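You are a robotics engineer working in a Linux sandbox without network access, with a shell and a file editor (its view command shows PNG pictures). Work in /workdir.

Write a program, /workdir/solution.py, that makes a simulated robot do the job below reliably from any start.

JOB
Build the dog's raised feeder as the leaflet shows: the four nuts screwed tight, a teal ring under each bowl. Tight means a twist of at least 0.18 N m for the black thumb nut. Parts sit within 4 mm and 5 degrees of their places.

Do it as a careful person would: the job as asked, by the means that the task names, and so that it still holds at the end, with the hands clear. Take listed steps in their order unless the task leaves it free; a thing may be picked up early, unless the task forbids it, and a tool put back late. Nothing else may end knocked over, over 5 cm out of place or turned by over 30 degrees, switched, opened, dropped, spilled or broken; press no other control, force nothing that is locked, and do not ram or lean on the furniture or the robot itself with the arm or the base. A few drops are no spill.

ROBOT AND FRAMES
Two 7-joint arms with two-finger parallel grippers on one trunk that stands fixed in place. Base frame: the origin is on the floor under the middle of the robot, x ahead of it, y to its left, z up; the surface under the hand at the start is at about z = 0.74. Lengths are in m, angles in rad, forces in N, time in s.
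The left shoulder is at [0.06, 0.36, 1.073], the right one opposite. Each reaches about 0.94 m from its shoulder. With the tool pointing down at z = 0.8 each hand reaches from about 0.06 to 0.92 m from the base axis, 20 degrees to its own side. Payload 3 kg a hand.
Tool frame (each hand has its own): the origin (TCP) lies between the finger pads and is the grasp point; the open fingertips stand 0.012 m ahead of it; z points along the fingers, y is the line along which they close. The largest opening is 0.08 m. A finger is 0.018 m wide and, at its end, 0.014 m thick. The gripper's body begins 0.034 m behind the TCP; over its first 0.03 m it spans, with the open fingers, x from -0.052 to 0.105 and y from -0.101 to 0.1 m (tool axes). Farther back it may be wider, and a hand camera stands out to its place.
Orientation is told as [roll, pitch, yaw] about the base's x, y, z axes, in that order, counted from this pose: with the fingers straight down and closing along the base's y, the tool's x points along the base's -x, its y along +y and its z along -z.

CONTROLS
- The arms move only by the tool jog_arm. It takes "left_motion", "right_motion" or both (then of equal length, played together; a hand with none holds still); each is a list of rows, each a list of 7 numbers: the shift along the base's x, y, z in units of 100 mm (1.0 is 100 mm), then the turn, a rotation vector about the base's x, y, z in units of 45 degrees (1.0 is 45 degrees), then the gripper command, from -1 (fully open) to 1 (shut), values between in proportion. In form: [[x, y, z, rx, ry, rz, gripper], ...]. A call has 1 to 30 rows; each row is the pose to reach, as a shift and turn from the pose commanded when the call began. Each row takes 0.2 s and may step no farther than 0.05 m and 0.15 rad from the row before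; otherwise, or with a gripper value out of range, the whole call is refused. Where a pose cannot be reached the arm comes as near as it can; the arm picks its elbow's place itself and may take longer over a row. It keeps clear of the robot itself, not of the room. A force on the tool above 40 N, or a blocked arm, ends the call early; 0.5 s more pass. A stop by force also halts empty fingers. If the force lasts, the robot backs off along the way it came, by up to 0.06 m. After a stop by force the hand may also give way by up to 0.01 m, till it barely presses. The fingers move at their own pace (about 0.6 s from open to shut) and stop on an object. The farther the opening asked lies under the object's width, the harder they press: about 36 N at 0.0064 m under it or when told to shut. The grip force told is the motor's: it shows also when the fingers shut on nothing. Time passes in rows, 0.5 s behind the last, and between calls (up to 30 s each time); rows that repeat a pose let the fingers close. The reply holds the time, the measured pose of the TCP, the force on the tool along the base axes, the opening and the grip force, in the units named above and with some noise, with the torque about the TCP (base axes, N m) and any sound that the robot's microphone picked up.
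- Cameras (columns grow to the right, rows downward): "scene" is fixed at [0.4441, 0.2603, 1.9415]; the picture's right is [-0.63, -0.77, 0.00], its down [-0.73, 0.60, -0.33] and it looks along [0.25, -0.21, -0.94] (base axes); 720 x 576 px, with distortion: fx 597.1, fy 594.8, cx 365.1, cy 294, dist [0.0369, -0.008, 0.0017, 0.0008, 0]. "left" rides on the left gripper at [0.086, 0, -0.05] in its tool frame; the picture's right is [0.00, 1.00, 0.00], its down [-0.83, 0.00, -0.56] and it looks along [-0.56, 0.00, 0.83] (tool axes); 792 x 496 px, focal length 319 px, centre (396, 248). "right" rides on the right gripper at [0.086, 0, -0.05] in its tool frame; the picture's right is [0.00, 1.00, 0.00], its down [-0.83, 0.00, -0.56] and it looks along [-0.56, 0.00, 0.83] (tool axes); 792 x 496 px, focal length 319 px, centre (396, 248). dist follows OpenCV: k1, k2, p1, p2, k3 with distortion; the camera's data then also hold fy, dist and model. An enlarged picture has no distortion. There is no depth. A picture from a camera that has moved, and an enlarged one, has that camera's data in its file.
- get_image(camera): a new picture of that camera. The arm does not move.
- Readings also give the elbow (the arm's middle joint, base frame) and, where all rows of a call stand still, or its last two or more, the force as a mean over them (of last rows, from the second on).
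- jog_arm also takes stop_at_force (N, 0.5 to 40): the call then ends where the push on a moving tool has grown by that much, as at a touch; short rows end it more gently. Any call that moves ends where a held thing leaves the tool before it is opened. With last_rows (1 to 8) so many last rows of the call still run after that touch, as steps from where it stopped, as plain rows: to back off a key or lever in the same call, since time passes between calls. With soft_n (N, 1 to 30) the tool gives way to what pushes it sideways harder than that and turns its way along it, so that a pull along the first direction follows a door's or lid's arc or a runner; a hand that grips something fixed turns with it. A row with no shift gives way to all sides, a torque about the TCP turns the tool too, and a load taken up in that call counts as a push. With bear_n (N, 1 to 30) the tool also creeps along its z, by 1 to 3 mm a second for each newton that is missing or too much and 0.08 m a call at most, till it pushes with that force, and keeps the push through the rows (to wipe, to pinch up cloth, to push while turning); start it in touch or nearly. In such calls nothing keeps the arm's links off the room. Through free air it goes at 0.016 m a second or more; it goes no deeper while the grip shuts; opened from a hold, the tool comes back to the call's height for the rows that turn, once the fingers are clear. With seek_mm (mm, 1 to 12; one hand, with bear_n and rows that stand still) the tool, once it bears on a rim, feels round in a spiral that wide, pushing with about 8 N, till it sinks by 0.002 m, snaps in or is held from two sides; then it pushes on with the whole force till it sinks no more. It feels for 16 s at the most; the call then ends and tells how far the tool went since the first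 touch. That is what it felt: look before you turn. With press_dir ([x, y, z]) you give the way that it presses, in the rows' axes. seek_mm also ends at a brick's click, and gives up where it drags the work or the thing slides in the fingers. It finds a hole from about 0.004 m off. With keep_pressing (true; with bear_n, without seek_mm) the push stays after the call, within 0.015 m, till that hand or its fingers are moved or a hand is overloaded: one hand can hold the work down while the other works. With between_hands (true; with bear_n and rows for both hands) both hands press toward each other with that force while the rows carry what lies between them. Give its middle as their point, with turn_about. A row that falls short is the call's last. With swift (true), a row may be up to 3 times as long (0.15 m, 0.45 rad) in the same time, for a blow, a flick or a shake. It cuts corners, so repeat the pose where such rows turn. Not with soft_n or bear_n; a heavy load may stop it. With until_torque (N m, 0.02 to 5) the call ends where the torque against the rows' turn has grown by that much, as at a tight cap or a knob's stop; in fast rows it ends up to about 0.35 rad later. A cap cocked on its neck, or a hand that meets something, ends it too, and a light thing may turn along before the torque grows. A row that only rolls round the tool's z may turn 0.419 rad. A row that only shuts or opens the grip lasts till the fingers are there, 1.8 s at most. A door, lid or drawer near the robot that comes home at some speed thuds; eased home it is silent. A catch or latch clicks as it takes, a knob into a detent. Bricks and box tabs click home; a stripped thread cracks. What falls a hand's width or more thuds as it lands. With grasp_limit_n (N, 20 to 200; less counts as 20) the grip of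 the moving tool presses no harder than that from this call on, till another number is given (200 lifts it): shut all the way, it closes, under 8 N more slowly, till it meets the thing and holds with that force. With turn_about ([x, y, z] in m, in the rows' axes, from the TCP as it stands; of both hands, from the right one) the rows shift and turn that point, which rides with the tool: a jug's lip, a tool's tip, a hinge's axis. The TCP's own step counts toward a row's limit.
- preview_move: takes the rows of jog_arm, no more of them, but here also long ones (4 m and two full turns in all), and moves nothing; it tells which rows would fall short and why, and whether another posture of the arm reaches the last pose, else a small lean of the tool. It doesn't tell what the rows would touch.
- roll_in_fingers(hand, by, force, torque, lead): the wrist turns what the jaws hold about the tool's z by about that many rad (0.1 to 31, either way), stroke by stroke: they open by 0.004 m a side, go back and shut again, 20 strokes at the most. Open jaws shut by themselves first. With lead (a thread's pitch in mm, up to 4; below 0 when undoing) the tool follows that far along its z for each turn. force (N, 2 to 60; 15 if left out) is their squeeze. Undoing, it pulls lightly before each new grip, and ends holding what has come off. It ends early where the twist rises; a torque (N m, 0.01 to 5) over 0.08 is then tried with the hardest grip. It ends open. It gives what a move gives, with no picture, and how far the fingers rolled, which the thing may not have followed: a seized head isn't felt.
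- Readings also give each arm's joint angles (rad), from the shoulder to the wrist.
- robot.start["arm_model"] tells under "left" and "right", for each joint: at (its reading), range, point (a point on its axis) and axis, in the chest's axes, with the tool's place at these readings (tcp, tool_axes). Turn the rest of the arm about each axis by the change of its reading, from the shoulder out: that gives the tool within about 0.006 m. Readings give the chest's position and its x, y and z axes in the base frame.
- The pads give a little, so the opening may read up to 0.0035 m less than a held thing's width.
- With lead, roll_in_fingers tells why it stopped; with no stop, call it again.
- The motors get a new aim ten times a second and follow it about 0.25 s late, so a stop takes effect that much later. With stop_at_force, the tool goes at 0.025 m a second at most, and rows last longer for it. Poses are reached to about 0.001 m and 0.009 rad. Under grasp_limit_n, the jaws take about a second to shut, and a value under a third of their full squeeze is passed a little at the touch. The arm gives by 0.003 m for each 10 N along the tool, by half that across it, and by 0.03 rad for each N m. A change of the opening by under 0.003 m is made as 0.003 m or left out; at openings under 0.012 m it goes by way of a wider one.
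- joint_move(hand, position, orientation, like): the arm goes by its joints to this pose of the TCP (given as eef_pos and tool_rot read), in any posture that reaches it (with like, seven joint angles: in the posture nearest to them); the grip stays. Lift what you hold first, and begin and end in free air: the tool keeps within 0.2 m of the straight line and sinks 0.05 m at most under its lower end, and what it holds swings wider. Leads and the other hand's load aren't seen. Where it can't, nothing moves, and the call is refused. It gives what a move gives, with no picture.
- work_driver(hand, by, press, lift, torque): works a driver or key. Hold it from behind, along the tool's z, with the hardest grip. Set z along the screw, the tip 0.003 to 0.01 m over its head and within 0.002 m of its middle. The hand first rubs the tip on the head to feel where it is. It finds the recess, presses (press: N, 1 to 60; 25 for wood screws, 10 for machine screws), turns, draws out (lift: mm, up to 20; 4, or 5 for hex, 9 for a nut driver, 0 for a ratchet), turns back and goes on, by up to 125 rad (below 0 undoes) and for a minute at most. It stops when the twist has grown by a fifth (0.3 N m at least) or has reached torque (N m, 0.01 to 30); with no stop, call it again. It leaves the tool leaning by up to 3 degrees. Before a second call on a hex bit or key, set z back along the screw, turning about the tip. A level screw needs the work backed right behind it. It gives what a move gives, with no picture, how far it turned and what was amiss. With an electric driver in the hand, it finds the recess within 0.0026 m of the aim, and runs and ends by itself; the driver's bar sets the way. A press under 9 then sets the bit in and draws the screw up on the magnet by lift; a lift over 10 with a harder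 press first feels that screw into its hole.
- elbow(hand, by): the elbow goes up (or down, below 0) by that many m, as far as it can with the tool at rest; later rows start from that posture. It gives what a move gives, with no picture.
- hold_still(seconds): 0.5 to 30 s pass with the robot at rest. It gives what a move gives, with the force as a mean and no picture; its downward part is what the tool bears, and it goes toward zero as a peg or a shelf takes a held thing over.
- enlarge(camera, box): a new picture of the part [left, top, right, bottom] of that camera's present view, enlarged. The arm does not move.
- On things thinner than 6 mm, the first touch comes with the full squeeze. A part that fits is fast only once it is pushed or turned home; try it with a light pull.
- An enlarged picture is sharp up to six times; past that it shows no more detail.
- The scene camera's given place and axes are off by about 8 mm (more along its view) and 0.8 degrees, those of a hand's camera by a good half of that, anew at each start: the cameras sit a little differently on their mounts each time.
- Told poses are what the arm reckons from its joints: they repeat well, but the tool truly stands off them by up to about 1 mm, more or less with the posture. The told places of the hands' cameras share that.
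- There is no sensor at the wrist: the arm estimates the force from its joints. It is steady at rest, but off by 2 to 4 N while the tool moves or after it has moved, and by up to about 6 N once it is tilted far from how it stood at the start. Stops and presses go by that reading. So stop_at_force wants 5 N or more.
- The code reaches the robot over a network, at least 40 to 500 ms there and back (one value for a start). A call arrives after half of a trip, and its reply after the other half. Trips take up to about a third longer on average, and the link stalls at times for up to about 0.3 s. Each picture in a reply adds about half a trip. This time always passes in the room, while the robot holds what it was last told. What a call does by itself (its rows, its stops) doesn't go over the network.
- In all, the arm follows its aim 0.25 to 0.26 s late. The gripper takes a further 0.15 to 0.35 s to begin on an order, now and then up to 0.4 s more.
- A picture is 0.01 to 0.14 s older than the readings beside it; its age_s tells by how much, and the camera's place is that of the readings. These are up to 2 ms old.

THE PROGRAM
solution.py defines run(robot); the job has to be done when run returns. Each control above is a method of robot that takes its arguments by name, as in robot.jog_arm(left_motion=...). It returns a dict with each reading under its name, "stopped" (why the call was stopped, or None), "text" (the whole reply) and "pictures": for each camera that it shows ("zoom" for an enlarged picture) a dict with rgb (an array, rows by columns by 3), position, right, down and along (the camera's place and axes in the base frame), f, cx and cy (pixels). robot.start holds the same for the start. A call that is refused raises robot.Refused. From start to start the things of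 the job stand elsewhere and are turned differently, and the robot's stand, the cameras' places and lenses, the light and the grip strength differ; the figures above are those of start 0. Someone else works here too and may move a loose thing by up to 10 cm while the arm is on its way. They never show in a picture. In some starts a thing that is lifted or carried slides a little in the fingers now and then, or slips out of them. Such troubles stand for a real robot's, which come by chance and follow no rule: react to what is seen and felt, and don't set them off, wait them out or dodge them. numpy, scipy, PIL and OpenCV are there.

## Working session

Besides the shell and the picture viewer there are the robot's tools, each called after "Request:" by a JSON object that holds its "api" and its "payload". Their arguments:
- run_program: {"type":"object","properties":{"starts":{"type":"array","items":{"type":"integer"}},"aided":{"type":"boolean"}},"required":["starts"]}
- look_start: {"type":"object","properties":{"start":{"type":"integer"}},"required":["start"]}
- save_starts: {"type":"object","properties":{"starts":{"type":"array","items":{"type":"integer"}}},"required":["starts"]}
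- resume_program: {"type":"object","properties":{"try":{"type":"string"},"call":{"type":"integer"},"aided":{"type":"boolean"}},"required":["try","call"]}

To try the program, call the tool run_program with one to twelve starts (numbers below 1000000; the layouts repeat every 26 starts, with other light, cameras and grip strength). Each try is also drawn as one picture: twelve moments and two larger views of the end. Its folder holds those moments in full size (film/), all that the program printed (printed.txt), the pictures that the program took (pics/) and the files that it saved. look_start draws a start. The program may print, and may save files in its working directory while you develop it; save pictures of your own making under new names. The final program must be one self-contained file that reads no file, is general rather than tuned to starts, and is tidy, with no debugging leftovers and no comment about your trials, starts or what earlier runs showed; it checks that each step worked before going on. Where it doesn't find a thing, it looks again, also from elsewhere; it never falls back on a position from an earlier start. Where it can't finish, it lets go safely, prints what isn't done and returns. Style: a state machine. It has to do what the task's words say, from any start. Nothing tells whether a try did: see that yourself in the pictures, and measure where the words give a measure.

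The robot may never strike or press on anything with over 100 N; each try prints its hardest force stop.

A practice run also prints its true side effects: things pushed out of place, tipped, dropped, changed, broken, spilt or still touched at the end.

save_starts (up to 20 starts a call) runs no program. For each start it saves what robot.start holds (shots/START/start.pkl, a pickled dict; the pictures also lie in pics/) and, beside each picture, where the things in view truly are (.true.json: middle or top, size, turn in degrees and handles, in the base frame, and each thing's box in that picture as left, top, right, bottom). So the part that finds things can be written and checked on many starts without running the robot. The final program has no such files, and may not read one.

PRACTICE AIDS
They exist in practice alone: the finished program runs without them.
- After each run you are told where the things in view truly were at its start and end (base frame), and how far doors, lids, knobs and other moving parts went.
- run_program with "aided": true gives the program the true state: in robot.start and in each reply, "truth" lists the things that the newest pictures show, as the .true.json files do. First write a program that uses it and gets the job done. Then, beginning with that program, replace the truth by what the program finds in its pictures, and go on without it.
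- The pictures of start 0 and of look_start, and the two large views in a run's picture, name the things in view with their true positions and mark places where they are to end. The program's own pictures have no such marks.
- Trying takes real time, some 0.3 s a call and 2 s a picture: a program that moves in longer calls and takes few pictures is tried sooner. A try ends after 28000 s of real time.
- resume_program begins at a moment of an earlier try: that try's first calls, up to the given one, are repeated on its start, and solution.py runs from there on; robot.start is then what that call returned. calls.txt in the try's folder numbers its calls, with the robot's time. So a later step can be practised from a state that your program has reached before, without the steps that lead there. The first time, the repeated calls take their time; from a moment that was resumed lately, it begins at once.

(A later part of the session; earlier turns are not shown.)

```bash
cd /workdir/dev; cat src/d_plan.py src/d_scan.py
```

```text
# ---------------------------------------------------------------- room and reach

@dataclass(eq=False)
class Part:
    kind: Kind
    pose: np.ndarray
    seat: int = None  # which of its kind's seats it is in
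    tries: int = 0    # how often a nut has been screwed
    down: bool = False
    tight: bool = False


def columns(parts):
    """The room that the parts take, as upright columns with rounded corners:
    rows of x, y, heading, half length, half width, corner radius, top."""
    rows = []
    for part in parts:
        kind, pose = part.kind, part.pose
        top, way = carry(pose, kind.body)[:, 2].max(), heading(pose)
        if kind.slab:
            rows.append((*at(pose)[:2], way, *kind.body[-1, :2], 0, top))
        else:
            x, y = pose[:2, 2] * kind.body[:, 2].max()
            rows.append((*at(pose)[:2], np.arctan2(y, x), np.hypot(x, y), 0, kind.radius, top))
        if kind is BASE:
            rows += [(x, y, 0, 0, 0, 4 * MM, z) for x, y, z in carry(pose, ROD_TIPS)]
        if kind is PARTS_BOARD:
            rows += [(x, y, way, 7 * MM, 0.092, 0, z) for x, y, z in carry(pose, RISERS)]
    return np.reshape(rows, (-1, 7))


def beside(points, column):
    """The level distance of points from a column; below zero inside it."""
    x, y, way, length, width, radius, _ = column
    spot = (points[..., 0] - x + 1j * (points[..., 1] - y)) * np.exp(-1j * way)
    return corner_distance(abs(spot.real) - length, abs(spot.imag) - width) - radius


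def corner_distance(a, b):
    return np.hypot(np.maximum(a, 0), np.maximum(b, 0)) + np.minimum(np.maximum(a, b), 0)


def ground(points, obstacles):
    """The height of what lies under each point."""
    level = np.full(points.shape[:-1], TABLE)
    for column in obstacles:
        level = np.where(beside(points, column) < 0, np.maximum(level, column[-1]), level)
    return level


def clearance(points, radii, obstacles, enough=30 * MM):
    """For each set of balls, its least distance from the obstacles. The height of a bare point
    (a fingertip) is well known, and so counts three times."""
    worth, bottoms = np.where(radii > 0, 1, 3), points[..., 2] - radii
    least = np.minimum(((points[..., 2] - TABLE) * worth - radii).min(1), enough)
    for column in obstacles:
        sets, balls = np.nonzero((bottoms < column[-1] + enough) & (least[:, None] > 3 * MM))
        near = points[sets, balls]
        distance = corner_distance(beside(near, column), (near[:, 2] - column[-1]) * worth[balls])
        np.minimum.at(least, sets, distance - radii[balls])
    return least


def balls(x, y, z, radius):
    """Balls (x, y, z, radius) that fill a box given in mm."""
    middles = [span(low + radius, high - radius, 1.2 * radius) for low, high in (x, y, z)]
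    return MM * grid(*middles, [radius])


HAND = np.concatenate([
    balls((-24, 24), (-104, 104), (-64, -32), 10), balls((-32, 32), (-104, 104), (-112, -58), 17),
    balls((-55, -26), (-20, 20), (-83, -40), 8), balls((72, 110), (-23, 23), (-83, -45), 19),
    balls((25, 85), (-14, 14), (-96, -68), 14), balls((-30, 30), (-100, 100), (-160, -100), 30),
    balls((-46, 46), (-46, 46), (-290, -90), 46)])
FINGER = MM * np.array([(x, y, z) for x in (-9, 0, 9) for y, z in (
    (0, 12), (7, 12), (14, 12), (15, 3), (16, -6), (22, -14), (27, -22), (29, -30))])
SHOULDERS = {"left": np.array([0.06, 0.36, 1.073]), "right": np.array([0.06, -0.36, 1.073])}
SIDES = {"left": 1, "right": -1}


WRIST = MM * np.array([(0, y, 0, 52) for y in (-80, -50, -20, 10, 38)]
                      + [(x, -90, 0, 36) for x in (-50, -80, -110, -140)])


def wrist(hand, tools):
    """The wrist's pose at these poses of the tool: x leads away from the shoulder, y along its joint."""
    along = tools[:, :3, 2]
    flange = at(tools) - 0.207 * along
    joint = unit(np.cross(flange - SHOULDERS[hand], along))
    place = flange - 0.088 * np.cross(along, joint)
    way = unit(place - SHOULDERS[hand])
    return frame(place, np.stack([way, joint, np.cross(way, joint)], -1))


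def hand_clearance(hand, tools, opening, obstacles):
    fingers = np.concatenate(both_fingers(FINGER, opening))
    points = [carry(tools, np.r_[HAND[:, :3], fingers]), carry(wrist(hand, tools), WRIST[:, :3])]
    return clearance(np.concatenate(points, 1), np.r_[HAND[:, 3], 0 * fingers[:, 0], WRIST[:, 3]], obstacles)


def coordinates(hand, tools):
    """Tool poses as place, swing of the fingers away from straight down, roll about them as the
    wrist counts it, and the bearing from the shoulder."""
    along, out = tools[..., :3, 2], at(tools) - SHOULDERS[hand]
    swing = unit(np.cross(-Z, along)) * np.arccos(np.clip(-along[..., 2:], -1, 1))
    bearing, middle = np.arctan2(out[..., 1], out[..., 0]), -45 * DEG * SIDES[hand]
    roll = wrapped(heading(inv(turn(swing)) @ tools @ DOWN) - bearing - middle) + middle
    return at(tools), swing, roll, bearing


def strain(hand, tools):
    """How near the arm comes to its limits at each pose; infinite beyond them."""
    wrists = wrist(hand, tools)
    length, way = norm(at(wrists) - SHOULDERS[hand], axis=1), wrists[:, :3, 0]
    elbow = np.arccos(np.clip((length ** 2 + 0.0475) / (0.786 * length), -1, 1))
    bend = np.arccos(np.clip((way * tools[:, :3, 2]).sum(1), -1, 1)) - elbow + 21 * DEG
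    roll = SIDES[hand] * coordinates(hand, tools)[2]
    slack = np.array([(0.7205 - length) / (10 * MM), bend / (12 * DEG),
                      (164 * DEG - abs(roll + 45 * DEG)) / (30 * DEG), -tools[:, 2, 2] / 0.2 - 2])
    cost = (np.maximum(slack, 0.1) ** -2).sum(0) + 0.1 * abs(roll)
    return np.where((slack > 0.3).all(0), cost, np.inf)


def easiest(hand, tools, extra, opening, obstacles):
    """The index and cost of the tool pose that is best for reach, for room and for an extra cost."""
    floor = extra + (strain(hand, tools) + strain(hand, shifted(tools, 0.08 * Z))) / 2
    best, least = 0, np.inf
    nearby = [column for column in obstacles if beside(at(tools[0]), column) < 0.28]
    for some in np.array_split(np.argsort(floor), len(tools) // 32 + 1):
        some = some[floor[some] < least]
        if not len(some):
            break
        room = hand_clearance(hand, tools[some], opening, nearby)
        cost = floor[some] + np.where(room > 3 * MM, (12 * MM / np.maximum(room, MM)) ** 2, np.inf)
        if cost.min() < least:
            best, least = some[cost.argmin()], cost.min()
    return best, least


# ---------------------------------------------------------------- plans

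UPRIGHT_REACH = 0.79
RAISES = MM * np.array([0, 2, 4, 6, 8])


@dataclass(eq=False)
class Transfer:
    """One hand takes a part and puts it down at a target."""
    cost: float
    hand: str
    part: Part
    pick: np.ndarray    # the tool's pose
    hold: np.ndarray    # the part's pose in the tool's frame
    put: np.ndarray     # the tool's pose
    target: Part
    misses: int = 0

    @property
    def onto_rods(self):
        return self.target.seat is not None and self.part.kind in (LEG, PLATE, NUT)


def squared(pose):
    """The pose of a round part, spun about its axis till its y is level."""
    axis = pose[:3, 2]
    level = unit(np.cross(Z, axis) if abs(axis[2]) < 0.999 else np.cross(axis, X))
    return frame(at(pose), np.c_[np.cross(level, axis), level, axis])


def cheapest(plans):
    return min(filter(None, plans), key=lambda plan: plan.cost, default=None)


@dataclass(eq=False)
class Bench:
    """What is known of the things on the table, and how to move them."""
    parts: list = field(default_factory=list)
    spoiled: list = field(default_factory=list)  # poses of the tool that led to trouble

    def loose(self, *kinds):
        return [part for part in self.parts if part.kind in kinds and part.seat is None]

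    def seated(self, *kinds):
        return [part for part in self.parts if part.kind in kinds and part.seat is not None]

    def missing(self, kind):
        return kind.count - len(self.loose(kind) + self.seated(kind))

    @property
    def base(self):
        return self.loose(BASE)[0]

    def seat(self, kind, number):
        return Part(kind, self.base.pose @ frame(kind.seats[number]), number)

    def free_seats(self, kind):
        taken = [part.seat for part in self.seated(kind)]
        return [self.seat(kind, number) for number in range(kind.count) if number not in taken]

    def nut_to_screw(self):
        """A nut that has just been put on; once all are on, each that is not yet tight in turn."""
        due = [nut for nut in self.seated(NUT) if not nut.tight and not (nut.tries and self.free_seats(NUT))]
        return min(due, key=lambda nut: nut.tries, default=None)

    def obstacles(self, without=None):
        return columns([part for part in self.parts if part is not without])

    def changed(self, old, new):
        return Bench([part for part in self.parts if part is not old] + [new], self.spoiled)

    def move_base(self, pose):
        change = pose @ inv(self.base.pose)
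        for part in [self.base, *self.seated(*ORDER)]:
            part.pose = change @ part.pose

    def shortfall(self):
        """How far the base has to come nearer for a hand to stand upright over each rod."""
        tips = carry(self.base.pose, ROD_TIPS)
        limits = [x + np.sqrt(np.maximum(UPRIGHT_REACH ** 2 - (tips[:, 1] - y) ** 2, 0))
                  for x, y, _ in SHOULDERS.values()]
        distance = (tips[:, 0] - np.max(limits, 0)).max()
        return distance if distance > 6 * MM else 0.0

    def drawn_base(self):
        return Part(BASE, shifted(self.base.pose, -self.shortfall() * X))

    def in_the_way(self, part):
        return beside(carry(part.pose, part.kind.body), columns([self.drawn_base()])[0]).min() < 8 * MM

    def with_top_on(self):
        """The bench as it will be when the base is near and carries the legs and the top."""
        later = Bench(self.loose(PARTS_BOARD, BOWL_BOARD, NUT, RING, BOWL) + [self.drawn_base()])
        later.parts += [seat for kind in (LEG, PLATE, NUT) for seat in later.free_seats(kind)]
        return later

    def wariness(self, tools):
        """An extra cost for poses like those that led to trouble."""
        return sum(4.0 * (norm(at(tools) - at(bad), axis=1) < 0.02) * (norm(tools - bad, axis=(1, 2)) < 0.3)
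                   for bad in self.spoiled)

    def takings(self, part, grips):
        """The ways to take a part, the simplest grips first: the grip's cost, the whole cost,
        the hand, the tool's pose and the part's pose in the tool's frame."""
        kind, obstacles = part.kind, self.obstacles(part)
        twins = (part.pose if kind.slab else squared(part.pose)) @ kind.twins
        shorts, ups = grid([0, 8 * MM, 13 * MM][:2 + kind.small], RAISES[:2] if kind is RING else RAISES).T[..., None, None]
        for (price, grip), hand in itertools.product(grips, HANDS):
            poses = twins[abs((twins @ grip)[:, 2, 1] - grip[2, 1]) < 0.2]
            picks = flat(shifted(poses @ grip, ups * Z - shorts * (poses @ grip)[:, :3, 2] * [1, 1, 0]))
            extra = np.repeat(ups / (10 * MM) + shorts / (5 * MM), len(poses)) + self.wariness(picks)
            best, cost = easiest(hand, picks, extra, kind.opening, obstacles)
            if np.isfinite(cost):
                yield price, price + cost, hand, picks[best], inv(picks[best]) @ poses[best % len(poses)]

    def giving(self, hand, part, hold, target, near, loyalty=0.1):
        """The cost and the tool's pose for putting a held part at its target, rolled little from near."""
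        kind = part.kind
        drops = RAISES / 2 + MM if target.seat is None else kind.drop + RAISES * (5 if kind is LEG else 1)
        puts = flat(shifted(target.pose @ kind.twins @ inv(hold), drops[:, None, None] * Z))
        rolling = abs(coordinates(hand, puts)[2] - coordinates(hand, near)[2])
        dropping = np.arange(len(drops)) * (0.5 if kind is LEG else 2)
        extra = np.repeat(dropping, len(kind.twins)) + loyalty * rolling + self.wariness(puts)
        best, cost = easiest(hand, puts, extra, kind.opening, self.obstacles(part))
        return cost, puts[best]

    def transfers(self, part, targets, slack=np.inf):
        """For each target the best way to move the part there, or None; it stops looking when
        no grip is left that could come within the slack of the best way of all."""
        plans, costs = [None] * len(targets), np.full(len(targets), np.inf)
        for price, taking, hand, pick, hold in self.takings(part, part.kind.grips):
            if price + 1 > min(costs.max(), costs.min() + slack):
                break
            for index in np.flatnonzero(taking + 0.5 < costs):
                giving, put = self.giving(hand, part, hold, targets[index], pick)
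                if taking + giving < costs[index]:
                    costs[index] = taking + giving
                    plans[index] = Transfer(costs[index], hand, part, pick, hold, put, targets[index])
        return plans

    def handy(self, part):
        """Whether the part is easy to take, also with a hand that leans to reach far."""
        leaning = [grip for grip in part.kind.grips if np.isclose(grip[0], 1)]
        return any(cost < 4.5 for _, cost, *_ in self.takings(part, leaning))

    def mounting(self, kind):
        """The easiest transfer of the best pairing of loose parts and free seats."""
        seats = self.free_seats(kind)
        table = [self.transfers(part, seats) for part in self.loose(kind)]
        pairings = ([plans[seat] for plans, seat in zip(table, order)]
                    for order in itertools.permutations(range(len(seats)), len(table)))
        return cheapest(min(pairings, key=lambda plans: sum(min(p.cost, 50) if p else 60 for p in plans)))

    def spots(self, part, later, count):
        """The roomiest places on each board to put a part down, now and for later."""
        things, found = np.r_[self.obstacles(part), later.obstacles(part)], []
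        for board in self.loose(PARTS_BOARD, BOWL_BOARD):
            inner = board.kind.body[-1, :2] - 0.7 * part.kind.radius - 12 * MM
            points = carry(board.pose, grid(*(span(-half, half, 6 * MM) for half in inner), [0]))
            room = np.min([beside(points, thing) - 0.5 * (thing[-1] - BOARD) - part.kind.radius
                           for thing in things if thing[-1] > BOARD + 4 * MM], 0)
            merit = np.minimum(room, 25 * MM) - 0.05 * abs(points[:, 0] - 0.68)
            for _ in range(count):
                best = np.where(room > 0, merit, -1).argmax()
                found += [points[best]] * bool(room[best] > 0)
                room[norm(points - points[best], axis=1) < 30 * MM] = 0
        return found

    def parking(self, part, later):
        """A transfer to a place where the part will be easy to take later."""
        targets = [Part(part.kind, frame(spot) @ part.kind.stances[0]) for spot in self.spots(part, later, 8)]
        targets = [target for target in targets if later.changed(part, target).handy(target)]
        return cheapest(self.transfers(part, targets, slack=0)) if targets else None

    def relaying(self, part):
        """A transfer to a place or stance from which the part can go on toward a seat."""
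        kind, plans = part.kind, []
        stances = [stance for stance in kind.stances[::-2].tolist() + [kind.stances[0]] if stance[2][2] > -0.5]
        targets = [Part(kind, frame(spot) @ stance) for spot in self.spots(part, self, 3) for stance in stances]
        firsts = sorted(filter(None, self.transfers(part, targets) if targets else ()), key=lambda plan: plan.cost)
        for first in firsts:
            if len(plans) < 4:
                onward = cheapest(self.changed(part, first.target).transfers(first.target, self.free_seats(kind), 0))
                plans += [replace(first, cost=first.cost + onward.cost)] if onward else []
        return cheapest(plans)

    def next_transfer(self):
        """The transfer to do next. Nuts that the base or the top would get in the way of move first."""
        kind = next(kind for kind in ORDER if self.free_seats(kind))
        plans = []
        if kind in (LEG, PLATE):
            later = self.with_top_on()
            plans = [self.parking(nut, later) for nut in self.loose(NUT) if not later.handy(nut)]
        if kind is not PLATE or not any(plans) and not self.shortfall():
            plans.append(self.mounting(kind))
        plan = cheapest(plans)
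        if self.shortfall() and kind in (LEG, PLATE):
            blocked = any(map(self.in_the_way, self.loose(LEG, NUT)))
            if plan is None and kind is LEG and blocked:
                return cheapest(map(self.relaying, filter(self.in_the_way, self.loose(LEG))))
            return plan if plan and (blocked or plan.cost < 4) else None
        return plan or cheapest(map(self.relaying, self.loose(kind)))


# ---------------------------------------------------------------- taking stock

AREA = (0.53, 1.0), (-0.58, 0.66)


def levelled(kind, pose, floor):
    """The pose made to rest squarely on the floor, as far as it nearly does."""
    stance = kind.stances[abs(lean(kind.stances) - lean(pose)).argmin()]
    error, place = lean(stance) - lean(pose), at(pose).copy()
    if abs(error) > (10 if kind.small else 1.2) * DEG:
        return pose
    if abs(floor + at(stance)[2] - place[2]) < 4 * MM:
        place[2] = floor + at(stance)[2]
    return frame(place) @ turn(unit(np.cross(Z, pose[:3, 2])), error) @ frame(axes=pose[:3, :3])


def floors(kind, bench, points):
    """The height of the ground that a thing of this kind would rest on at each point."""
    if kind.slab:
        return np.full(len(points), BOARD if kind is PLATE else TABLE)
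    level = ground(points, columns([part for part in bench.parts if part.kind.slab]))
    return level if kind.small else np.maximum(level, BOARD)


def find_loose(kind, bench, views, known):
    """Adds to the bench the loose things of a kind: first where they were, then anywhere."""
    def add(pose):
        bench.parts.append(Part(kind, levelled(kind, pose, floors(kind, bench, at(pose)[None])[0])))

    def apart(places):
        others = [part for part in bench.parts if part.kind is kind]
        return np.all([norm(places - at(part.pose), axis=-1) > 1.5 * kind.radius for part in others], 0)

    for memory in known.loose(kind) + known.seated(kind):
        pose, score = settle(kind, memory.pose, views)
        if bench.missing(kind) and score > kind.sure + 0.05 and apart(at(pose)):
            add(pose)
            cover(views, kind, pose)
    if bench.missing(kind):
        places = grid(*(span(*limits, kind.step) for limits in AREA), [0])
        places[:, 2] = floors(kind, bench, places)
        if kind is PLATE:
            places = np.r_[places, places - 13 * MM * Z]
        solid = (BASE, PARTS_BOARD) if kind.slab else (BOWL, LEG, NUT, kind)
        for column in columns(bench.loose(*solid) + bench.seated(*solid)):
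            places = places[beside(places, column) > 10 * MM]
        for pose, _ in search(kind, views, places, bench.missing(kind), kind.sure):
            add(pose)


def find_frame(known, views):
    """A bench with the base, and with the top and the legs under it if the top is on."""
    bench = Bench([], known.spoiled)
    if len(known.seated(LEG)) == LEG.count:
        bare = [view.copy() for view in views]
        for part in known.seated(NUT, RING, BOWL):
            cover(bare, part.kind, part.pose)
        tops = [settle(PLATE, known.seat(PLATE, 0).pose, bare)]
        if tops[0][1] < FAINT and known.seated(PLATE):
            places = grid(*(span(*limits, PLATE.step) for limits in AREA), [PLATE_TOP - 24 * MM])
            tops = search(PLATE, [view.copy() for view in views], places, 1, FAINT)
        for pose, score in tops:
            if score > FAINT and abs(at(pose)[2] - PLATE_TOP) < 8 * MM and lean(pose) < 3.5 * DEG:
                yaw = heading(known.base.pose) + wrapped(2 * (heading(pose) - heading(known.base.pose))) / 2
                bench.parts = [Part(BASE, frame((*at(pose)[:2], BASE_TOP)) @ turn(Z, yaw))]
                bench.parts += bench.free_seats(LEG) + bench.free_seats(PLATE)
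                cover(views, PLATE, pose)
                return bench
    find_loose(BASE, bench, views, known)
    return bench


def recognise(known, views):
    """A new bench from the pictures, helped by what was known before."""
    bench = find_frame(known, views)
    if not bench.parts:
        return bench
    for kind in (BOWL, RING, NUT) if bench.seated(PLATE) else (LEG,):
        for seat in bench.free_seats(kind):
            was = next((part for part in known.seated(kind) if part.seat == seat.seat), None)
            hidden = kind is RING and any(bowl.seat == seat.seat for bowl in bench.seated(BOWL))
            if was and (hidden or was.down) or find_seated(kind, seat.pose, views):
                bench.parts.append(replace(was or seat, pose=seat.pose))
                cover(views, kind, seat.pose)
    for kind in (PLATE, BOWL, RING, PARTS_BOARD, BOWL_BOARD, LEG, NUT):
        find_loose(kind, bench, views, known)
    return bench
```

```bash
cd /workdir/dev; cat src/e_rig.py; cat z_dev.py
```

```text
# ---------------------------------------------------------------- the robot

OPEN, SHUT = 0.08, 0.0
FINGER_WHITE = np.concatenate(both_fingers(MM * grid([9], span(11.5, 13, 0.5), span(-4, 7, 1)), OPEN))


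class Trouble(Exception):
    """A step did not go as planned."""


def between(hand, start, goal, shares):
    """Poses on the straight way, rolling the way round that the wrist allows."""
    a, b = (np.r_[place, swing, roll + bearing]
            for place, swing, roll, bearing in (coordinates(hand, pose) for pose in (start, goal)))
    steps = a + np.outer(shares, b - a)
    return frame(steps[:, :3]) @ turn(steps[:, 3:6]) @ turn(Z, steps[:, 6]) @ DOWN


def steps_needed(hand, start, goal, speed):
    way = between(hand, start, goal, span(0, 1, 0.1))
    turning = max(norm(turn_between(a, b)) for a, b in zip(way, way[1:])) / 0.1
    return max(norm(at(goal) - at(start)) / (0.2 * speed), turning / 0.14)


def eased(steps):
    """Shares of the way that start and end gently and grow by 1 / steps at most."""
    for count in itertools.count(1):
        sizes = np.minimum(0.4 * np.minimum(np.arange(count, 0, -1), np.arange(1, count + 1)), 1)
        if sizes.sum() >= steps:
            return np.cumsum(sizes) / sizes.sum()


class Rig:
    """Both arms with their cameras."""

    def __init__(self, robot):
        self.robot, self.now = robot, robot.start
        self.aim = {hand: self.tool(hand) for hand in HANDS}
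        self.jaws = dict.fromkeys(HANDS, OPEN)
        self.lenses = {}

    def read(self, hand, what):
        return np.asarray(self.now[f"{hand}_{what}"], float)

    def tool(self, hand):
        axes = Rotation.from_euler("xyz", self.read(hand, "tool_rot")).as_matrix()
        return frame(self.read(hand, "eef_pos"), axes) @ DOWN

    def rows(self, hand, poses):
        start, twist, rows = self.aim[hand], np.zeros(3), []
        for pose in poses:
            short = turn_between(start, pose)
            twist = min(short, short - 2 * np.pi * unit(short), key=lambda way: norm(way - twist))
            shift, jaws = at(pose) - at(start), 1 - 2 * self.jaws[hand] / OPEN
            rows.append([*map(float, np.r_[shift / 0.1, twist / (45 * DEG), jaws])])
        return rows

    def act(self, control, aims, **arguments):
        """Runs a control and keeps track of the poses commanded. Returns why it stopped, if it did."""
        self.now = getattr(self.robot, control)(**arguments)
        stopped = self.now["stopped"]
        for hand, aim in aims.items():
            tool = self.tool(hand)
            arrived = norm(at(tool) - at(aim)) < 2.5 * MM and norm(turn_between(aim, tool)) < 0.025
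            self.aim[hand] = between(hand, aim, tool, [0.3])[0] if arrived and not stopped else tool
        return stopped

    def jog(self, paths, **options):
        rows = {f"{hand}_motion": self.rows(hand, path) for hand, path in paths.items()}
        return self.act("jog_arm", {hand: path[-1] for hand, path in paths.items()}, **rows, **options)

    def move(self, goals, speed=0.24, **options):
        """Takes hands straight to their goals. Returns whether a touch that was watched for ended it."""
        shares = eased(max(steps_needed(hand, self.aim[hand], goal, speed) for hand, goal in goals.items()))
        paths = {hand: between(hand, self.aim[hand], goal, shares) for hand, goal in goals.items()}
        for first in range(0, len(shares), 30):
            stopped = self.jog({hand: path[first:first + 30] for hand, path in paths.items()}, **options)
            if stopped and "as much as was asked" in stopped:
                return True
            if stopped:
                raise Trouble(stopped)
        return False

    def grip(self, hands, opening):
        self.jaws.update(dict.fromkeys(hands, opening))
        self.jog({hand: [self.aim[hand]] for hand in hands})

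    def screw(self, hand, torque):
        """Turns the nut between the fingers down its thread. Returns the twist at which that ended."""
        for _ in range(5):
            self.now = self.robot.roll_in_fingers(hand=hand, by=31, force=15, torque=torque, lead=1.25)
            self.aim[hand], stopped = self.tool(hand), self.now["stopped"]
            if stopped:
                slipped_at = re.search(r"slip.* ([\d.]+) N m", stopped)
                return torque if "rose to the torque" in stopped else float(slipped_at[1]) if slipped_at else 0.0
        return 0.0

    def unwind(self, hand, goal):
        """Goes to an upright pose nearby, and back to the arm's posture at the start."""
        self.act("joint_move", {hand: goal}, hand=hand, position=at(goal).tolist(),
                 orientation=[0, 0, float(heading(goal @ DOWN))], like=list(self.robot.start[f"{hand}_joint angles"]))

    def view(self, hand, picture):
        view = View(picture, *self.lenses[hand])
        for corners in np.concatenate(both_fingers(FINGER_BLOCKS, self.read(hand, "width"))):
            view.hide(carry(view.tool, corners))
        return view

    def look(self, hand):
        return self.view(hand, self.robot.get_image(camera=hand)["pictures"][hand])

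    def enlarge(self, hand, view, points, border=10):
        """An enlarged picture of the part of the hand's present view that holds these points."""
        pixels = view.project(points)
        low, high = pixels.min(0) - border, pixels.max(0) + border
        size = view.size * np.clip(((high - low) / view.size).max(), 1 / 6, 1)
        corner = np.clip((low + high - size) / 2, 0, view.size - size)
        box = [int(value) for value in (*corner, *(corner + size))]
        return self.robot.enlarge(camera=hand, box=box)["pictures"]["zoom"]

    def calibrate(self, hand):
        """Finds how the hand's camera sits and its colour cast, from its open fingers."""
        view = View(self.robot.get_image(camera=hand)["pictures"][hand])
        mount, _ = find_mount([view], OPEN)
        view.eye = view.tool @ mount
        zooms = [View(self.enlarge(hand, view, carry(view.tool, edges.reshape(-1, 3))))
                 for edges in both_fingers(FINGER_EDGES, OPEN)]
        mount, found = find_mount(zooms + [view], OPEN, mount)
        view.eye = view.tool @ mount
        self.lenses[hand] = mount, np.median(sample(view.tint(), view.project(carry(view.tool, FINGER_WHITE))), 0)
        return found


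# ---- dev wrapper
import pickle, time, traceback
SKIP_SCREW = True
_N={BASE:'feeder base',PLATE:'feeder top',LEG:'white leg',NUT:'black thumb nut',RING:'teal ring',BOWL:'small steel bowl',PARTS_BOARD:'grey parts board',BOWL_BOARD:'grey bowl board'}
class Spy:
    def __init__(s,r): s.r=r; s.start=r.start; s.Refused=r.Refused; s.truth=[]; s.n={}; s.f=open('log.txt','w'); s.clock=0; s.rec=[]; s.calls=0; s.elb={h:[9,-9,9] for h in HANDS}
    def log(s,*a): print(*a,file=s.f,flush=True)
    def __getattr__(s,name):
        def call(**k):
            r=getattr(s.r,name)(**k); s.calls+=1; s.clock=r.get('clock',s.clock)
            for c in r.get('pictures',{}): s.n[c]=s.n.get(c,0)+1
            if name=='get_image' and r.get('truth'): s.truth=r['truth']
            for h in HANDS:
                if h+'_elbow' in r: e=r[h+'_elbow']; E=s.elb[h]; s.elb[h]=[min(E[0],e[1]),max(E[1],e[1]),min(E[2],e[2])]
            if name in('jog_arm','roll_in_fingers','joint_move'):
                std=('clock','left_','right_','chest',"left joints allow","right joints allow")
                x=[l[:110] for l in r['text'].split('\n') if l and not l.startswith(std)]
                if x: s.log('     |',s.calls,name,' ; '.join(x),{h[0]:(np.round(r[h+'_eef_pos'],4).tolist(),r[h+'_contact_force']) for h in HANDS if h+'_motion' in k or k.get('hand')==h})
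            return r
        return call
def _off(kind,pose):
    c=at(pose)+pose[:3,2]*{BASE:0.0394,PLATE:-0.005}.get(kind,0)
    T=[t for t in SPY.truth if t['name']==_N[kind]]
    if not T: return 'no truth'
    t=min(T,key=lambda t:norm(t['centre']-c)); o='err %s tilt %s/%.1f'%(((c-t['centre'])*1e3).round(1),t['tilt'],lean(pose)/DEG)
    return o+(' dyaw %.1f'%(wrapped(4*(heading(pose)-t['yaw']*DEG))/4/DEG) if kind.slab else '')
def _wrap(name,after,owner=None):
    f=getattr(owner,name) if owner else globals()[name]
    def g(*a,**k):
        r=f(*a,**k); after(r,*a,**k); return r
    setattr(owner,name,g) if owner else globals().__setitem__(name,g)
LAST={}
_wrap('fit',lambda r,*a,**k:LAST.update(found=round(r[1],2),pose=r[0]))
_wrap('match',lambda r,*a,**k:LAST.update(match=round(float(r.max()),2) if len(r) else 0))
_wrap('settle',lambda r,kind,pose,views,firm=False:firm and SPY.log('   part',kind.name,'score %.2f'%r[1],'moved',((at(r[0])-at(pose))*1e3).round(1),_off(kind,r[0])))
_wrap('find_hold',lambda r,kind,hold,views,m:SPY.log('   hold',kind.name,LAST['found'],'NONE' if r is hold else ('moved %s rot %s '%(((at(r)-at(hold))*1e3).round(1),(turn_between(hold,r)/DEG).round(1))+_off(kind,views[0].tool@r)),'| planned',_off(kind,views[0].tool@hold)))
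_wrap('find_seated',lambda r,kind,seat,views:(len(views)<4 or r) and SPY.log('   seated',kind.name,bool(r),LAST['found'],LAST['match'],((at(LAST['pose'])-at(seat))*1e3).round(1),_off(kind,LAST['pose'])))
_wrap('find_slab',lambda r,slab,views,spot:SPY.log('   frame',LAST['found'],'NONE' if r is None else 'moved %s %.2f %s'%(((at(r)-at(slab.pose))*1e3).round(1),(heading(r)-heading(slab.pose))/DEG,_off(slab.kind,r))))
_wrap('find_rod',lambda r,tip,view:SPY.log('   rod',LAST['found'],LAST['match'],'NONE' if r is None else 'OPEN' if r is tip else 'moved %s'%((r-tip)*1e3).round(1)))
_wrap('ease_home',lambda r,job:SPY.log('   eased',job.plan.part.kind.name,'c%d'%SPY.calls,'z %.1f'%(1e3*(at(job.rig.tool(job.plan.hand)@job.plan.hold)[2]-at(job.plan.target.pose)[2])),job.rig.read(job.plan.hand,'contact_force'),job.rig.read(job.plan.hand,'torque')),Job)
_wrap('calibrate',lambda r,rig,h:SPY.log('   cal',h,round(r,2)),Rig)
_wrap('feel',lambda r,job,goals,*a:SPY.log('   touch %.1f'%(1e3*(at(job.rig.tool(list(goals)[0]))[2]-FINGERTIPS-NUT_TOP)),job.rig.read(list(goals)[0],'contact_force')) if a==(0.01,6) else r>0.002 and SPY.log('   feel short %.1f'%(r*1e3)),Job)
_wrap('recognise',lambda r,known,views:SPY.log('   found',len(views),' '.join('%s%s(%d,%d,%d%s)'%(p.kind.name[0] if not p.kind.slab else p.kind.name[:2].upper(),'' if p.seat is None else p.seat,*(at(p.pose)*1e3).round(),',L%d'%(lean(p.pose)/DEG) if lean(p.pose)>.01 else '') for p in r.parts)))
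def _pack(p): return (p.kind.name,p.pose,p.seat,p.tight)
def _state(name):
    f=getattr(Job,name)
    def g(job):
        pl=job.plan; t=time.time()
        SPY.rec.append(dict(state=name,n=dict(SPY.n),calls=SPY.calls,lenses=dict(job.rig.lenses),parts=[_pack(p) for p in job.bench.parts],width={h:float(job.rig.read(h,'width')) for h in HANDS},plan=pl and dict(hand=pl.hand,part=_pack(pl.part),target=_pack(pl.target),pick=pl.pick,hold=pl.hold,put=pl.put)))
        pickle.dump(SPY.rec,open('rec.pkl','wb'))
        if name=='fetch': SPY.log('FETCH t%.0f c%d'%(SPY.clock,SPY.calls),pl.hand,pl.part.kind.name,at(pl.part.pose).round(3),'->',pl.target.seat,at(pl.target.pose).round(3),'cost %.1f tilt %.0f'%(pl.cost,np.arccos(min(1,-pl.pick[2,2]))/DEG))
        elif name not in('decide','carry','lower','release'): SPY.log(name.upper(),'t%.0f c%d'%(SPY.clock,SPY.calls))
        try: return f(job)
        except (Trouble,SPY.Refused) as e: SPY.log('TROUBLE',name,e,'t%.0f c%d'%(SPY.clock,SPY.calls)); raise
        except Exception: SPY.log('CRASH',traceback.format_exc()); raise
    setattr(Job,name,g)
for _s in State: _state(_s.name.lower())
if SKIP_SCREW:
    def _skip(job):
        for n in job.bench.seated(NUT): n.tight=n.down=True
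        return State.DECIDE
    Job.tighten=_skip
def run(robot):
    global SPY
    SPY=Spy(robot); job=Job(SPY); job.run()
    SPY.log('END t%.0f c%d'%(SPY.clock,SPY.calls),job.undone(),'troubles',job.troubles,'elbows',{h:np.round(e,2).tolist() for h,e in SPY.elb.items()})
```

```bash
cd /workdir/dev; cat src/f_job.py
```

```text
# ---------------------------------------------------------------- the job

CRUISE = 0.96
TWIST, LEAST_TWIST = 0.35, 0.26  # N m; well over the 0.18 asked for, as the wrist only estimates it
NUT_TOP = 0.861  # of a nut that is screwed down
FINGERTIPS = 12 * MM
JIGGLE = 2.5 * MM * np.repeat([X, -X, X, 0 * X, Y, -Y, Y, 0 * Y], 2, 0)
PATIENCE = 14


def station(x, y, z, tilt=0, yaw=0):
    return frame((x, y, z)) @ turn(Z, yaw * DEG) @ turn(Y, -tilt * DEG) @ DOWN


REST = {"left": station(0.45, 0.48, 1.08), "right": station(0.45, -0.48, 1.08)}
# Where the left and the right hand look from: at first, then from nearer, then from the sides.
TOURS = [[(station(0.56, 0.25, 1.05), station(0.56, -0.25, 1.05)),
          (station(0.68, 0.15, 1.06, -10), station(0.68, -0.42, 1.06, -10)),
          (station(0.68, 0.45, 1.06, -10), station(0.68, -0.12, 1.06, -10)),
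          (station(0.80, 0.30, 1.00, 8), station(0.78, -0.25, 1.00, 8))],
         [(station(x, y, 0.98, tilt), station(x, y - 0.55, 0.98, tilt))
          for x, tilt in ((0.62, -15), (0.74, 0)) for y in (0.08, 0.28, 0.48)],
         [(station(x, 0.4, 0.98, 0, -90), station(x, -0.3, 0.98, 0, 90)) for x in (0.6, 0.8)]]


class State(Enum):
    CALIBRATE = auto()
    SURVEY = auto()
    DECIDE = auto()
    DRAW_NEAR = auto()
    FETCH = auto()
    CARRY = auto()
    LOWER = auto()
    RELEASE = auto()
    TIGHTEN = auto()
    RECOVER = auto()
    FINISH = auto()


def above(pose, height=CRUISE):
    return shifted(pose, (height - at(pose)[2]) * Z)


class Job:
    """The state machine: each state is a method that returns the next state."""

    def __init__(self, robot):
        self.rig, self.bench = Rig(robot), Bench()
        self.plan, self.carrying = None, False
        self.troubles, self.surveyed = 0, False

    def run(self):
        state = State.CALIBRATE
        while state:
            try:
                state = getattr(self, state.name.lower())()
            except (Trouble, self.rig.robot.Refused) as trouble:
                print(f"{state.name.lower()}: {trouble}")
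                self.troubles += 1
                if state is State.FINISH or self.troubles > PATIENCE + 2:
                    break
                state = State.RECOVER
        for item in self.undone():
            print("Not done:", item)

    def undone(self):
        """What is still to do, in words."""
        counts = [(kind.count - len(self.bench.seated(kind)), f"{kind.name}(s) not in place") for kind in ORDER]
        counts.append((sum(not nut.tight for nut in self.bench.seated(NUT)), "nut(s) not tight"))
        return [f"{count} {what}" for count, what in counts if count]

    # ------------------------------------------------------------ moving and looking

    def rise(self, hands, speed=0.2):
        goals = {hand: above(self.rig.aim[hand]) for hand in hands if at(self.rig.aim[hand])[2] < CRUISE - 5 * MM}
        if goals:
            self.rig.move(goals, speed)

    def travel(self, hand, goal, speed=0.24):
        """Takes a hand over everything to a pose, the other hand out of its way."""
        self.rise(HANDS)
        other = HANDS[hand == "left"]
        if norm(at(self.rig.aim[other]) - at(REST[other])) > 0.02:
            self.rig.move({other: REST[other]})
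        self.rig.move({hand: above(goal, max(at(goal)[2], CRUISE))}, speed)
        if at(goal)[2] < CRUISE:
            self.rig.move({hand: goal}, 0.15)

    def feel(self, goals, speed=0.025, force=9):
        """Lowers hands till they arrive or touch something. Returns how far from its goal the worst is."""
        self.rig.move(goals, speed, stop_at_force=force)
        return max(norm(at(self.rig.tool(hand)) - at(goal)) for hand, goal in goals.items())

    def seize(self, hand, pose, kind):
        """Lowers the open fingers round a part and shuts them on it."""
        self.rig.move({hand: shifted(pose, 0.04 * Z)}, 0.1)
        if self.feel({hand: pose}) > 3 * MM:
            self.bench.spoiled.append(pose)
            raise Trouble(f"the hand did not get to the {kind.name}")
        self.rig.grip([hand], SHUT)
        if not max(kind.width - 4 * MM, 1.5 * MM) < self.rig.read(hand, "width") < kind.width + 4 * MM:
            self.bench.spoiled.append(pose)
            raise Trouble(f"the fingers missed the {kind.name}")

    def views(self, hand, part, rods=()):
        """A picture, and enlarged ones of the part if it is small and of the ends of these rods."""
        view, tips = self.rig.look(hand), carry(self.bench.base.pose, ROD_TIPS)
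        details = [carry(part.pose, 1.5 * part.kind.body)] * part.kind.small
        details += [tips[rod] + drum(14 * MM, -20 * MM, 8 * MM) for rod in rods]
        return [view] + [self.rig.view(hand, self.rig.enlarge(hand, view, points)) for points in details]

    def cover_all(self, views, *but):
        for part in self.bench.parts:
            if part not in but:
                cover(views, part.kind, part.pose)

    def track_part(self, hand, part):
        """Fits a loose part anew from close by. Returns how it has moved."""
        kind, old = part.kind, part.pose
        views = self.views(hand, part)
        self.cover_all(views, part)
        pose, score = settle(kind, old, views, firm=True)
        if score < (0.33 if kind is LEG else 0.45):
            self.bench.spoiled.append(self.plan.pick)
            raise Trouble(f"the {kind.name} is not where it was")
        part.pose = levelled(kind, pose, floors(kind, self.bench, at(pose)[None])[0])
        return part.pose @ inv(old)

    def track_frame(self, views, spot, *but):
        """Fits the base, or the top if it is on, anew: most exactly near a spot."""
        slab = (self.bench.seated(PLATE) or [self.bench.base])[0]
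        self.cover_all(views, slab, *but)
        pose = find_slab(slab, views, spot)
        if pose is None:
            raise Trouble(f"the {slab.kind.name} is not where it was")
        self.bench.move_base(pose @ inv(slab.pose) @ self.bench.base.pose)

    def track_rod(self, view, rod):
        """Shifts the base to where a picture shows the tip of one of its rods."""
        self.cover_all([view], self.plan.part)
        tip = carry(self.bench.base.pose, ROD_TIPS)[rod]
        seen = find_rod(tip, view)
        if seen is None:
            raise Trouble("the rod is not where it was")
        self.bench.move_base(shifted(self.bench.base.pose, (seen - tip) * [1, 1, 0]))

    # ------------------------------------------------------------ states

    def calibrate(self):
        for hand in HANDS:
            for pose in (station(0.6, SIDES[hand] * 0.25, 1.0), station(0.7, SIDES[hand] * 0.3, 1.0), None):
                if self.rig.calibrate(hand) > 0.6 or pose is None:
                    break
                self.rig.move({hand: pose})
        return State.SURVEY

    def survey(self):
        """Finds every part; where one is missing, looks again from elsewhere."""
        pictures, self.rig.jaws = [], dict.fromkeys(HANDS, OPEN)
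        for tour in TOURS:
            for poses in tour:
                self.rig.move(dict(zip(HANDS, poses)))
                pictures += [self.rig.look(hand) for hand in HANDS]
            bench = recognise(self.bench, [picture.copy() for picture in pictures])
            if not any(map(bench.missing, (PARTS_BOARD, BOWL_BOARD, BASE, *ORDER))):
                break
        for kind in filter(bench.missing, (BASE, *ORDER)):
            print(f"Not found: {bench.missing(kind)} {kind.name}(s)")
        if bench.missing(BASE):
            return State.FINISH
        self.bench, self.surveyed = bench, True
        return State.DECIDE

    def decide(self):
        """Chooses the next step. Before it ends the job, done or not, it has all looked over."""
        surveyed, self.surveyed, self.plan = self.surveyed, False, None
        if self.bench.nut_to_screw():
            return State.TIGHTEN
        if self.undone():
            self.plan = self.bench.next_transfer()
            if self.plan:
                return State.FETCH
            if self.bench.shortfall():
                return State.DRAW_NEAR
        return State.FINISH if surveyed else State.SURVEY

    def draw_near(self):
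        """Both hands draw the base toward the robot by its near rods."""
        def holds():
            tips = carry(self.bench.base.pose, ROD_TIPS[[0, 2]])
            return {hand: station(x, y, z - 10 * MM) for hand, (x, y, z) in zip(HANDS, tips)}

        self.rise(HANDS)
        self.rig.grip(HANDS, LEG.opening)
        self.rig.move({hand: above(pose) for hand, pose in holds().items()})
        self.track_frame([self.rig.look(hand) for hand in HANDS], at(self.bench.base.pose))
        self.rig.move({hand: shifted(pose, 0.03 * Z) for hand, pose in holds().items()}, 0.15)
        if self.feel(holds()) > 4 * MM:
            raise Trouble("something is in the fingers' way")
        self.rig.grip(HANDS, SHUT)
        if any(abs(self.rig.read(hand, "width") - 7 * MM) > 4 * MM for hand in HANDS):
            raise Trouble("a hand missed its rod")
        drawn = self.bench.drawn_base().pose
        self.rig.move({hand: drawn @ inv(self.bench.base.pose) @ self.rig.aim[hand] for hand in HANDS}, 0.02)
        self.bench.move_base(drawn)
        self.rig.grip(HANDS, LEG.opening)
        self.rise(HANDS)
        self.track_frame([self.rig.look(hand) for hand in HANDS], at(self.bench.base.pose))
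        return State.DECIDE

    def fetch(self):
        """Looks at the part from close by, takes it and lifts it."""
        plan, rig = self.plan, self.rig
        hand, kind = plan.hand, plan.part.kind
        rig.jaws[hand] = kind.opening
        self.travel(hand, shifted(plan.pick, (0.13 if kind is PLATE else 0.06) * Z))
        plan.pick = self.track_part(hand, plan.part) @ plan.pick
        self.seize(hand, plan.pick, kind)
        self.carrying = True
        self.rise([hand], 0.12)
        return State.CARRY

    def carry(self):
        """Brings the part over its target, and measures both there."""
        plan = self.plan
        hand, kind, target = plan.hand, plan.part.kind, plan.target
        self.travel(hand, self.hover(ROD_TIP + 0.03), 0.24 if kind.small else 0.15)
        rods = ([1, 3] if kind is PLATE else [target.seat]) if plan.onto_rods else []
        views = self.views(hand, Part(kind, self.rig.tool(hand) @ plan.hold), rods)
        plan.hold = find_hold(kind, plan.hold, views, 0.03 if plan.misses else 0.2)
        cover(views, kind, views[0].tool @ plan.hold)
        if target.seat is not None:
            self.track_frame(views[:1], at(target.pose), plan.part)
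            if kind.small:
                self.track_rod(views[-1], target.seat)
            target.pose = self.bench.seat(kind, target.seat).pose
        cost, plan.put = self.bench.giving(hand, plan.part, plan.hold, target, plan.put, loyalty=2)
        if np.isinf(cost):
            raise Trouble(f"the {kind.name} sits too badly in the fingers")
        return State.LOWER

    def hover(self, height):
        """The tool's pose over the target with the held part's lowest point at this height."""
        plan = self.plan
        lowest = carry(plan.put @ plan.hold, plan.part.kind.body)[:, 2].min()
        return shifted(plan.put, (height - lowest) * Z)

    def lower(self):
        """Lowers the part to its target. If it does not get there, it is lifted for a new look."""
        plan, rig, hand = self.plan, self.rig, self.plan.hand
        rig.move({hand: self.hover(ROD_TIP + 0.02)}, 0.1)
        if plan.onto_rods:
            rig.move({hand: self.hover(ROD_TIP + 4 * MM)}, 0.05)
            arrived = self.thread(self.hover(ROD_TIP - 7 * MM), 0.007, 7, 1) and self.thread(plan.put, 0.02, 10, 2)
        else:
            rig.move({hand: shifted(plan.put, min(0.025, at(rig.aim[hand])[2] - at(plan.put)[2]) * Z)}, 0.1)
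            arrived = self.feel({hand: plan.put}, 0.02, 12) < 4 * MM
        if arrived:
            if plan.target.seat is not None and plan.part.kind in (PLATE, RING):
                self.ease_home()
            return State.RELEASE
        plan.misses += 1
        if plan.misses == 3:
            self.bench.spoiled.append(plan.put)
            raise Trouble(f"the {plan.part.kind.name} does not go into its place")
        self.rise([hand], 0.05)
        return State.CARRY

    def thread(self, goal, speed, force, tries):
        """Takes the part down its rods to a pose's height. Where it catches, the hand feels round
        for the way on. Returns whether it got there."""
        rig, hand, height = self.rig, self.plan.hand, at(goal)[2]
        for _ in range(tries):
            if at(rig.aim[hand])[2] > height and self.feel({hand: above(rig.aim[hand], height)}, speed, force) > 3 * MM:
                rig.jog({hand: [rig.aim[hand]] * 3}, bear_n=force + 2, seek_mm=4, press_dir=[0, 0, -1])
            if at(rig.tool(hand))[2] < height + 3 * MM:
                return True
        return False

    def ease_home(self):
        """Moves the top or a ring to and fro in its seat, so that no edge of it stays caught.
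        The top is pressed down lightly meanwhile, till it lies on the legs."""
        plan, rig = self.plan, self.rig
        pressed = plan.part.kind is PLATE
        middle = above(rig.aim[plan.hand], at(plan.put)[2] - pressed * 3 * MM)
        for _ in range(3):
            rig.jog({plan.hand: shifted(middle, JIGGLE)})
            if not pressed or at(rig.tool(plan.hand) @ plan.hold)[2] < PLATE_TOP + 1.5 * MM:
                break

    def release(self):
        """Lets the part go, draws back, and checks that it sits where it should."""
        plan = self.plan
        hand, kind, target = plan.hand, plan.part.kind, plan.target
        self.carrying = False
        self.rig.grip([hand], kind.opening)
        self.bench = self.bench.changed(plan.part, target)
        self.rise([hand], 0.15)
        if target.seat is None:
            self.track_part(hand, target)
        else:
            views = self.views(hand, target)
            self.track_frame([views[0].copy()], at(target.pose))
            self.cover_all(views, target)
            if not find_seated(kind, target.pose, views):
                raise Trouble(f"the {kind.name} does not sit in its place")
        return State.DECIDE

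    def tighten(self):
        """Screws a nut on with an upright hand till the twist is reached, then feels whether it is down.
        It counts as tight once two other nuts were down before it, so that the top cannot settle."""
        def over_nut(height):
            return station(*at(nut.pose)[:2], height, 0, coordinates(hand, nut.pose)[3] / DEG)

        nut, rig = self.bench.nut_to_screw(), self.rig
        hand = min(HANDS, key=lambda hand: norm(at(nut.pose) - SHOULDERS[hand]))
        nut.tries += 1
        rig.jaws[hand] = NUT.opening
        self.travel(hand, over_nut(0.92))
        self.track_frame([rig.look(hand)], at(nut.pose))
        self.seize(hand, over_nut(NUT_TOP + (-4 if nut.down else 3) * MM), NUT)
        twist = rig.screw(hand, TWIST)
        rig.grip([hand], NUT.opening)
        self.rise([hand])
        rig.unwind(hand, over_nut(CRUISE + 0.02))
        self.track_frame([rig.look(hand)], at(nut.pose))
        rig.jaws[hand] = SHUT
        rig.move({hand: over_nut(NUT_TOP + FINGERTIPS + 15 * MM)}, 0.1)
        self.feel({hand: over_nut(NUT_TOP + FINGERTIPS - 2 * MM)}, 0.01, 6)
        height = at(rig.tool(hand))[2] - FINGERTIPS
        self.rise([hand])
        if twist < LEAST_TWIST or height > NUT_TOP + 2.5 * MM:
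            raise Trouble(f"the nut stopped {(height - NUT_TOP) / MM:.0f} mm over its place at {twist} N m")
        nut.down = True
        nut.tight = sum(other.down for other in self.bench.seated(NUT)) > 2
        return State.DECIDE

    def recover(self):
        """Sets down what is still held where it came from, and frees both hands."""
        rig, plan = self.rig, self.plan
        carrying, self.carrying = self.carrying, False
        if carrying and rig.read(plan.hand, "width") > 1.5 * MM:
            self.travel(plan.hand, shifted(plan.pick, 0.05 * Z), 0.12)
            self.feel({plan.hand: shifted(plan.pick, 2 * MM * Z)})
        rig.jaws = {hand: max(opening, LEG.opening) for hand, opening in rig.jaws.items()}
        rig.jog({hand: [rig.aim[hand]] for hand in HANDS})
        self.rise(HANDS, 0.1)
        return State.SURVEY if self.troubles < PATIENCE else State.FINISH

    def finish(self):
        self.rise(HANDS)
        self.rig.move(REST)


def run(robot):
    Job(robot).run()
```

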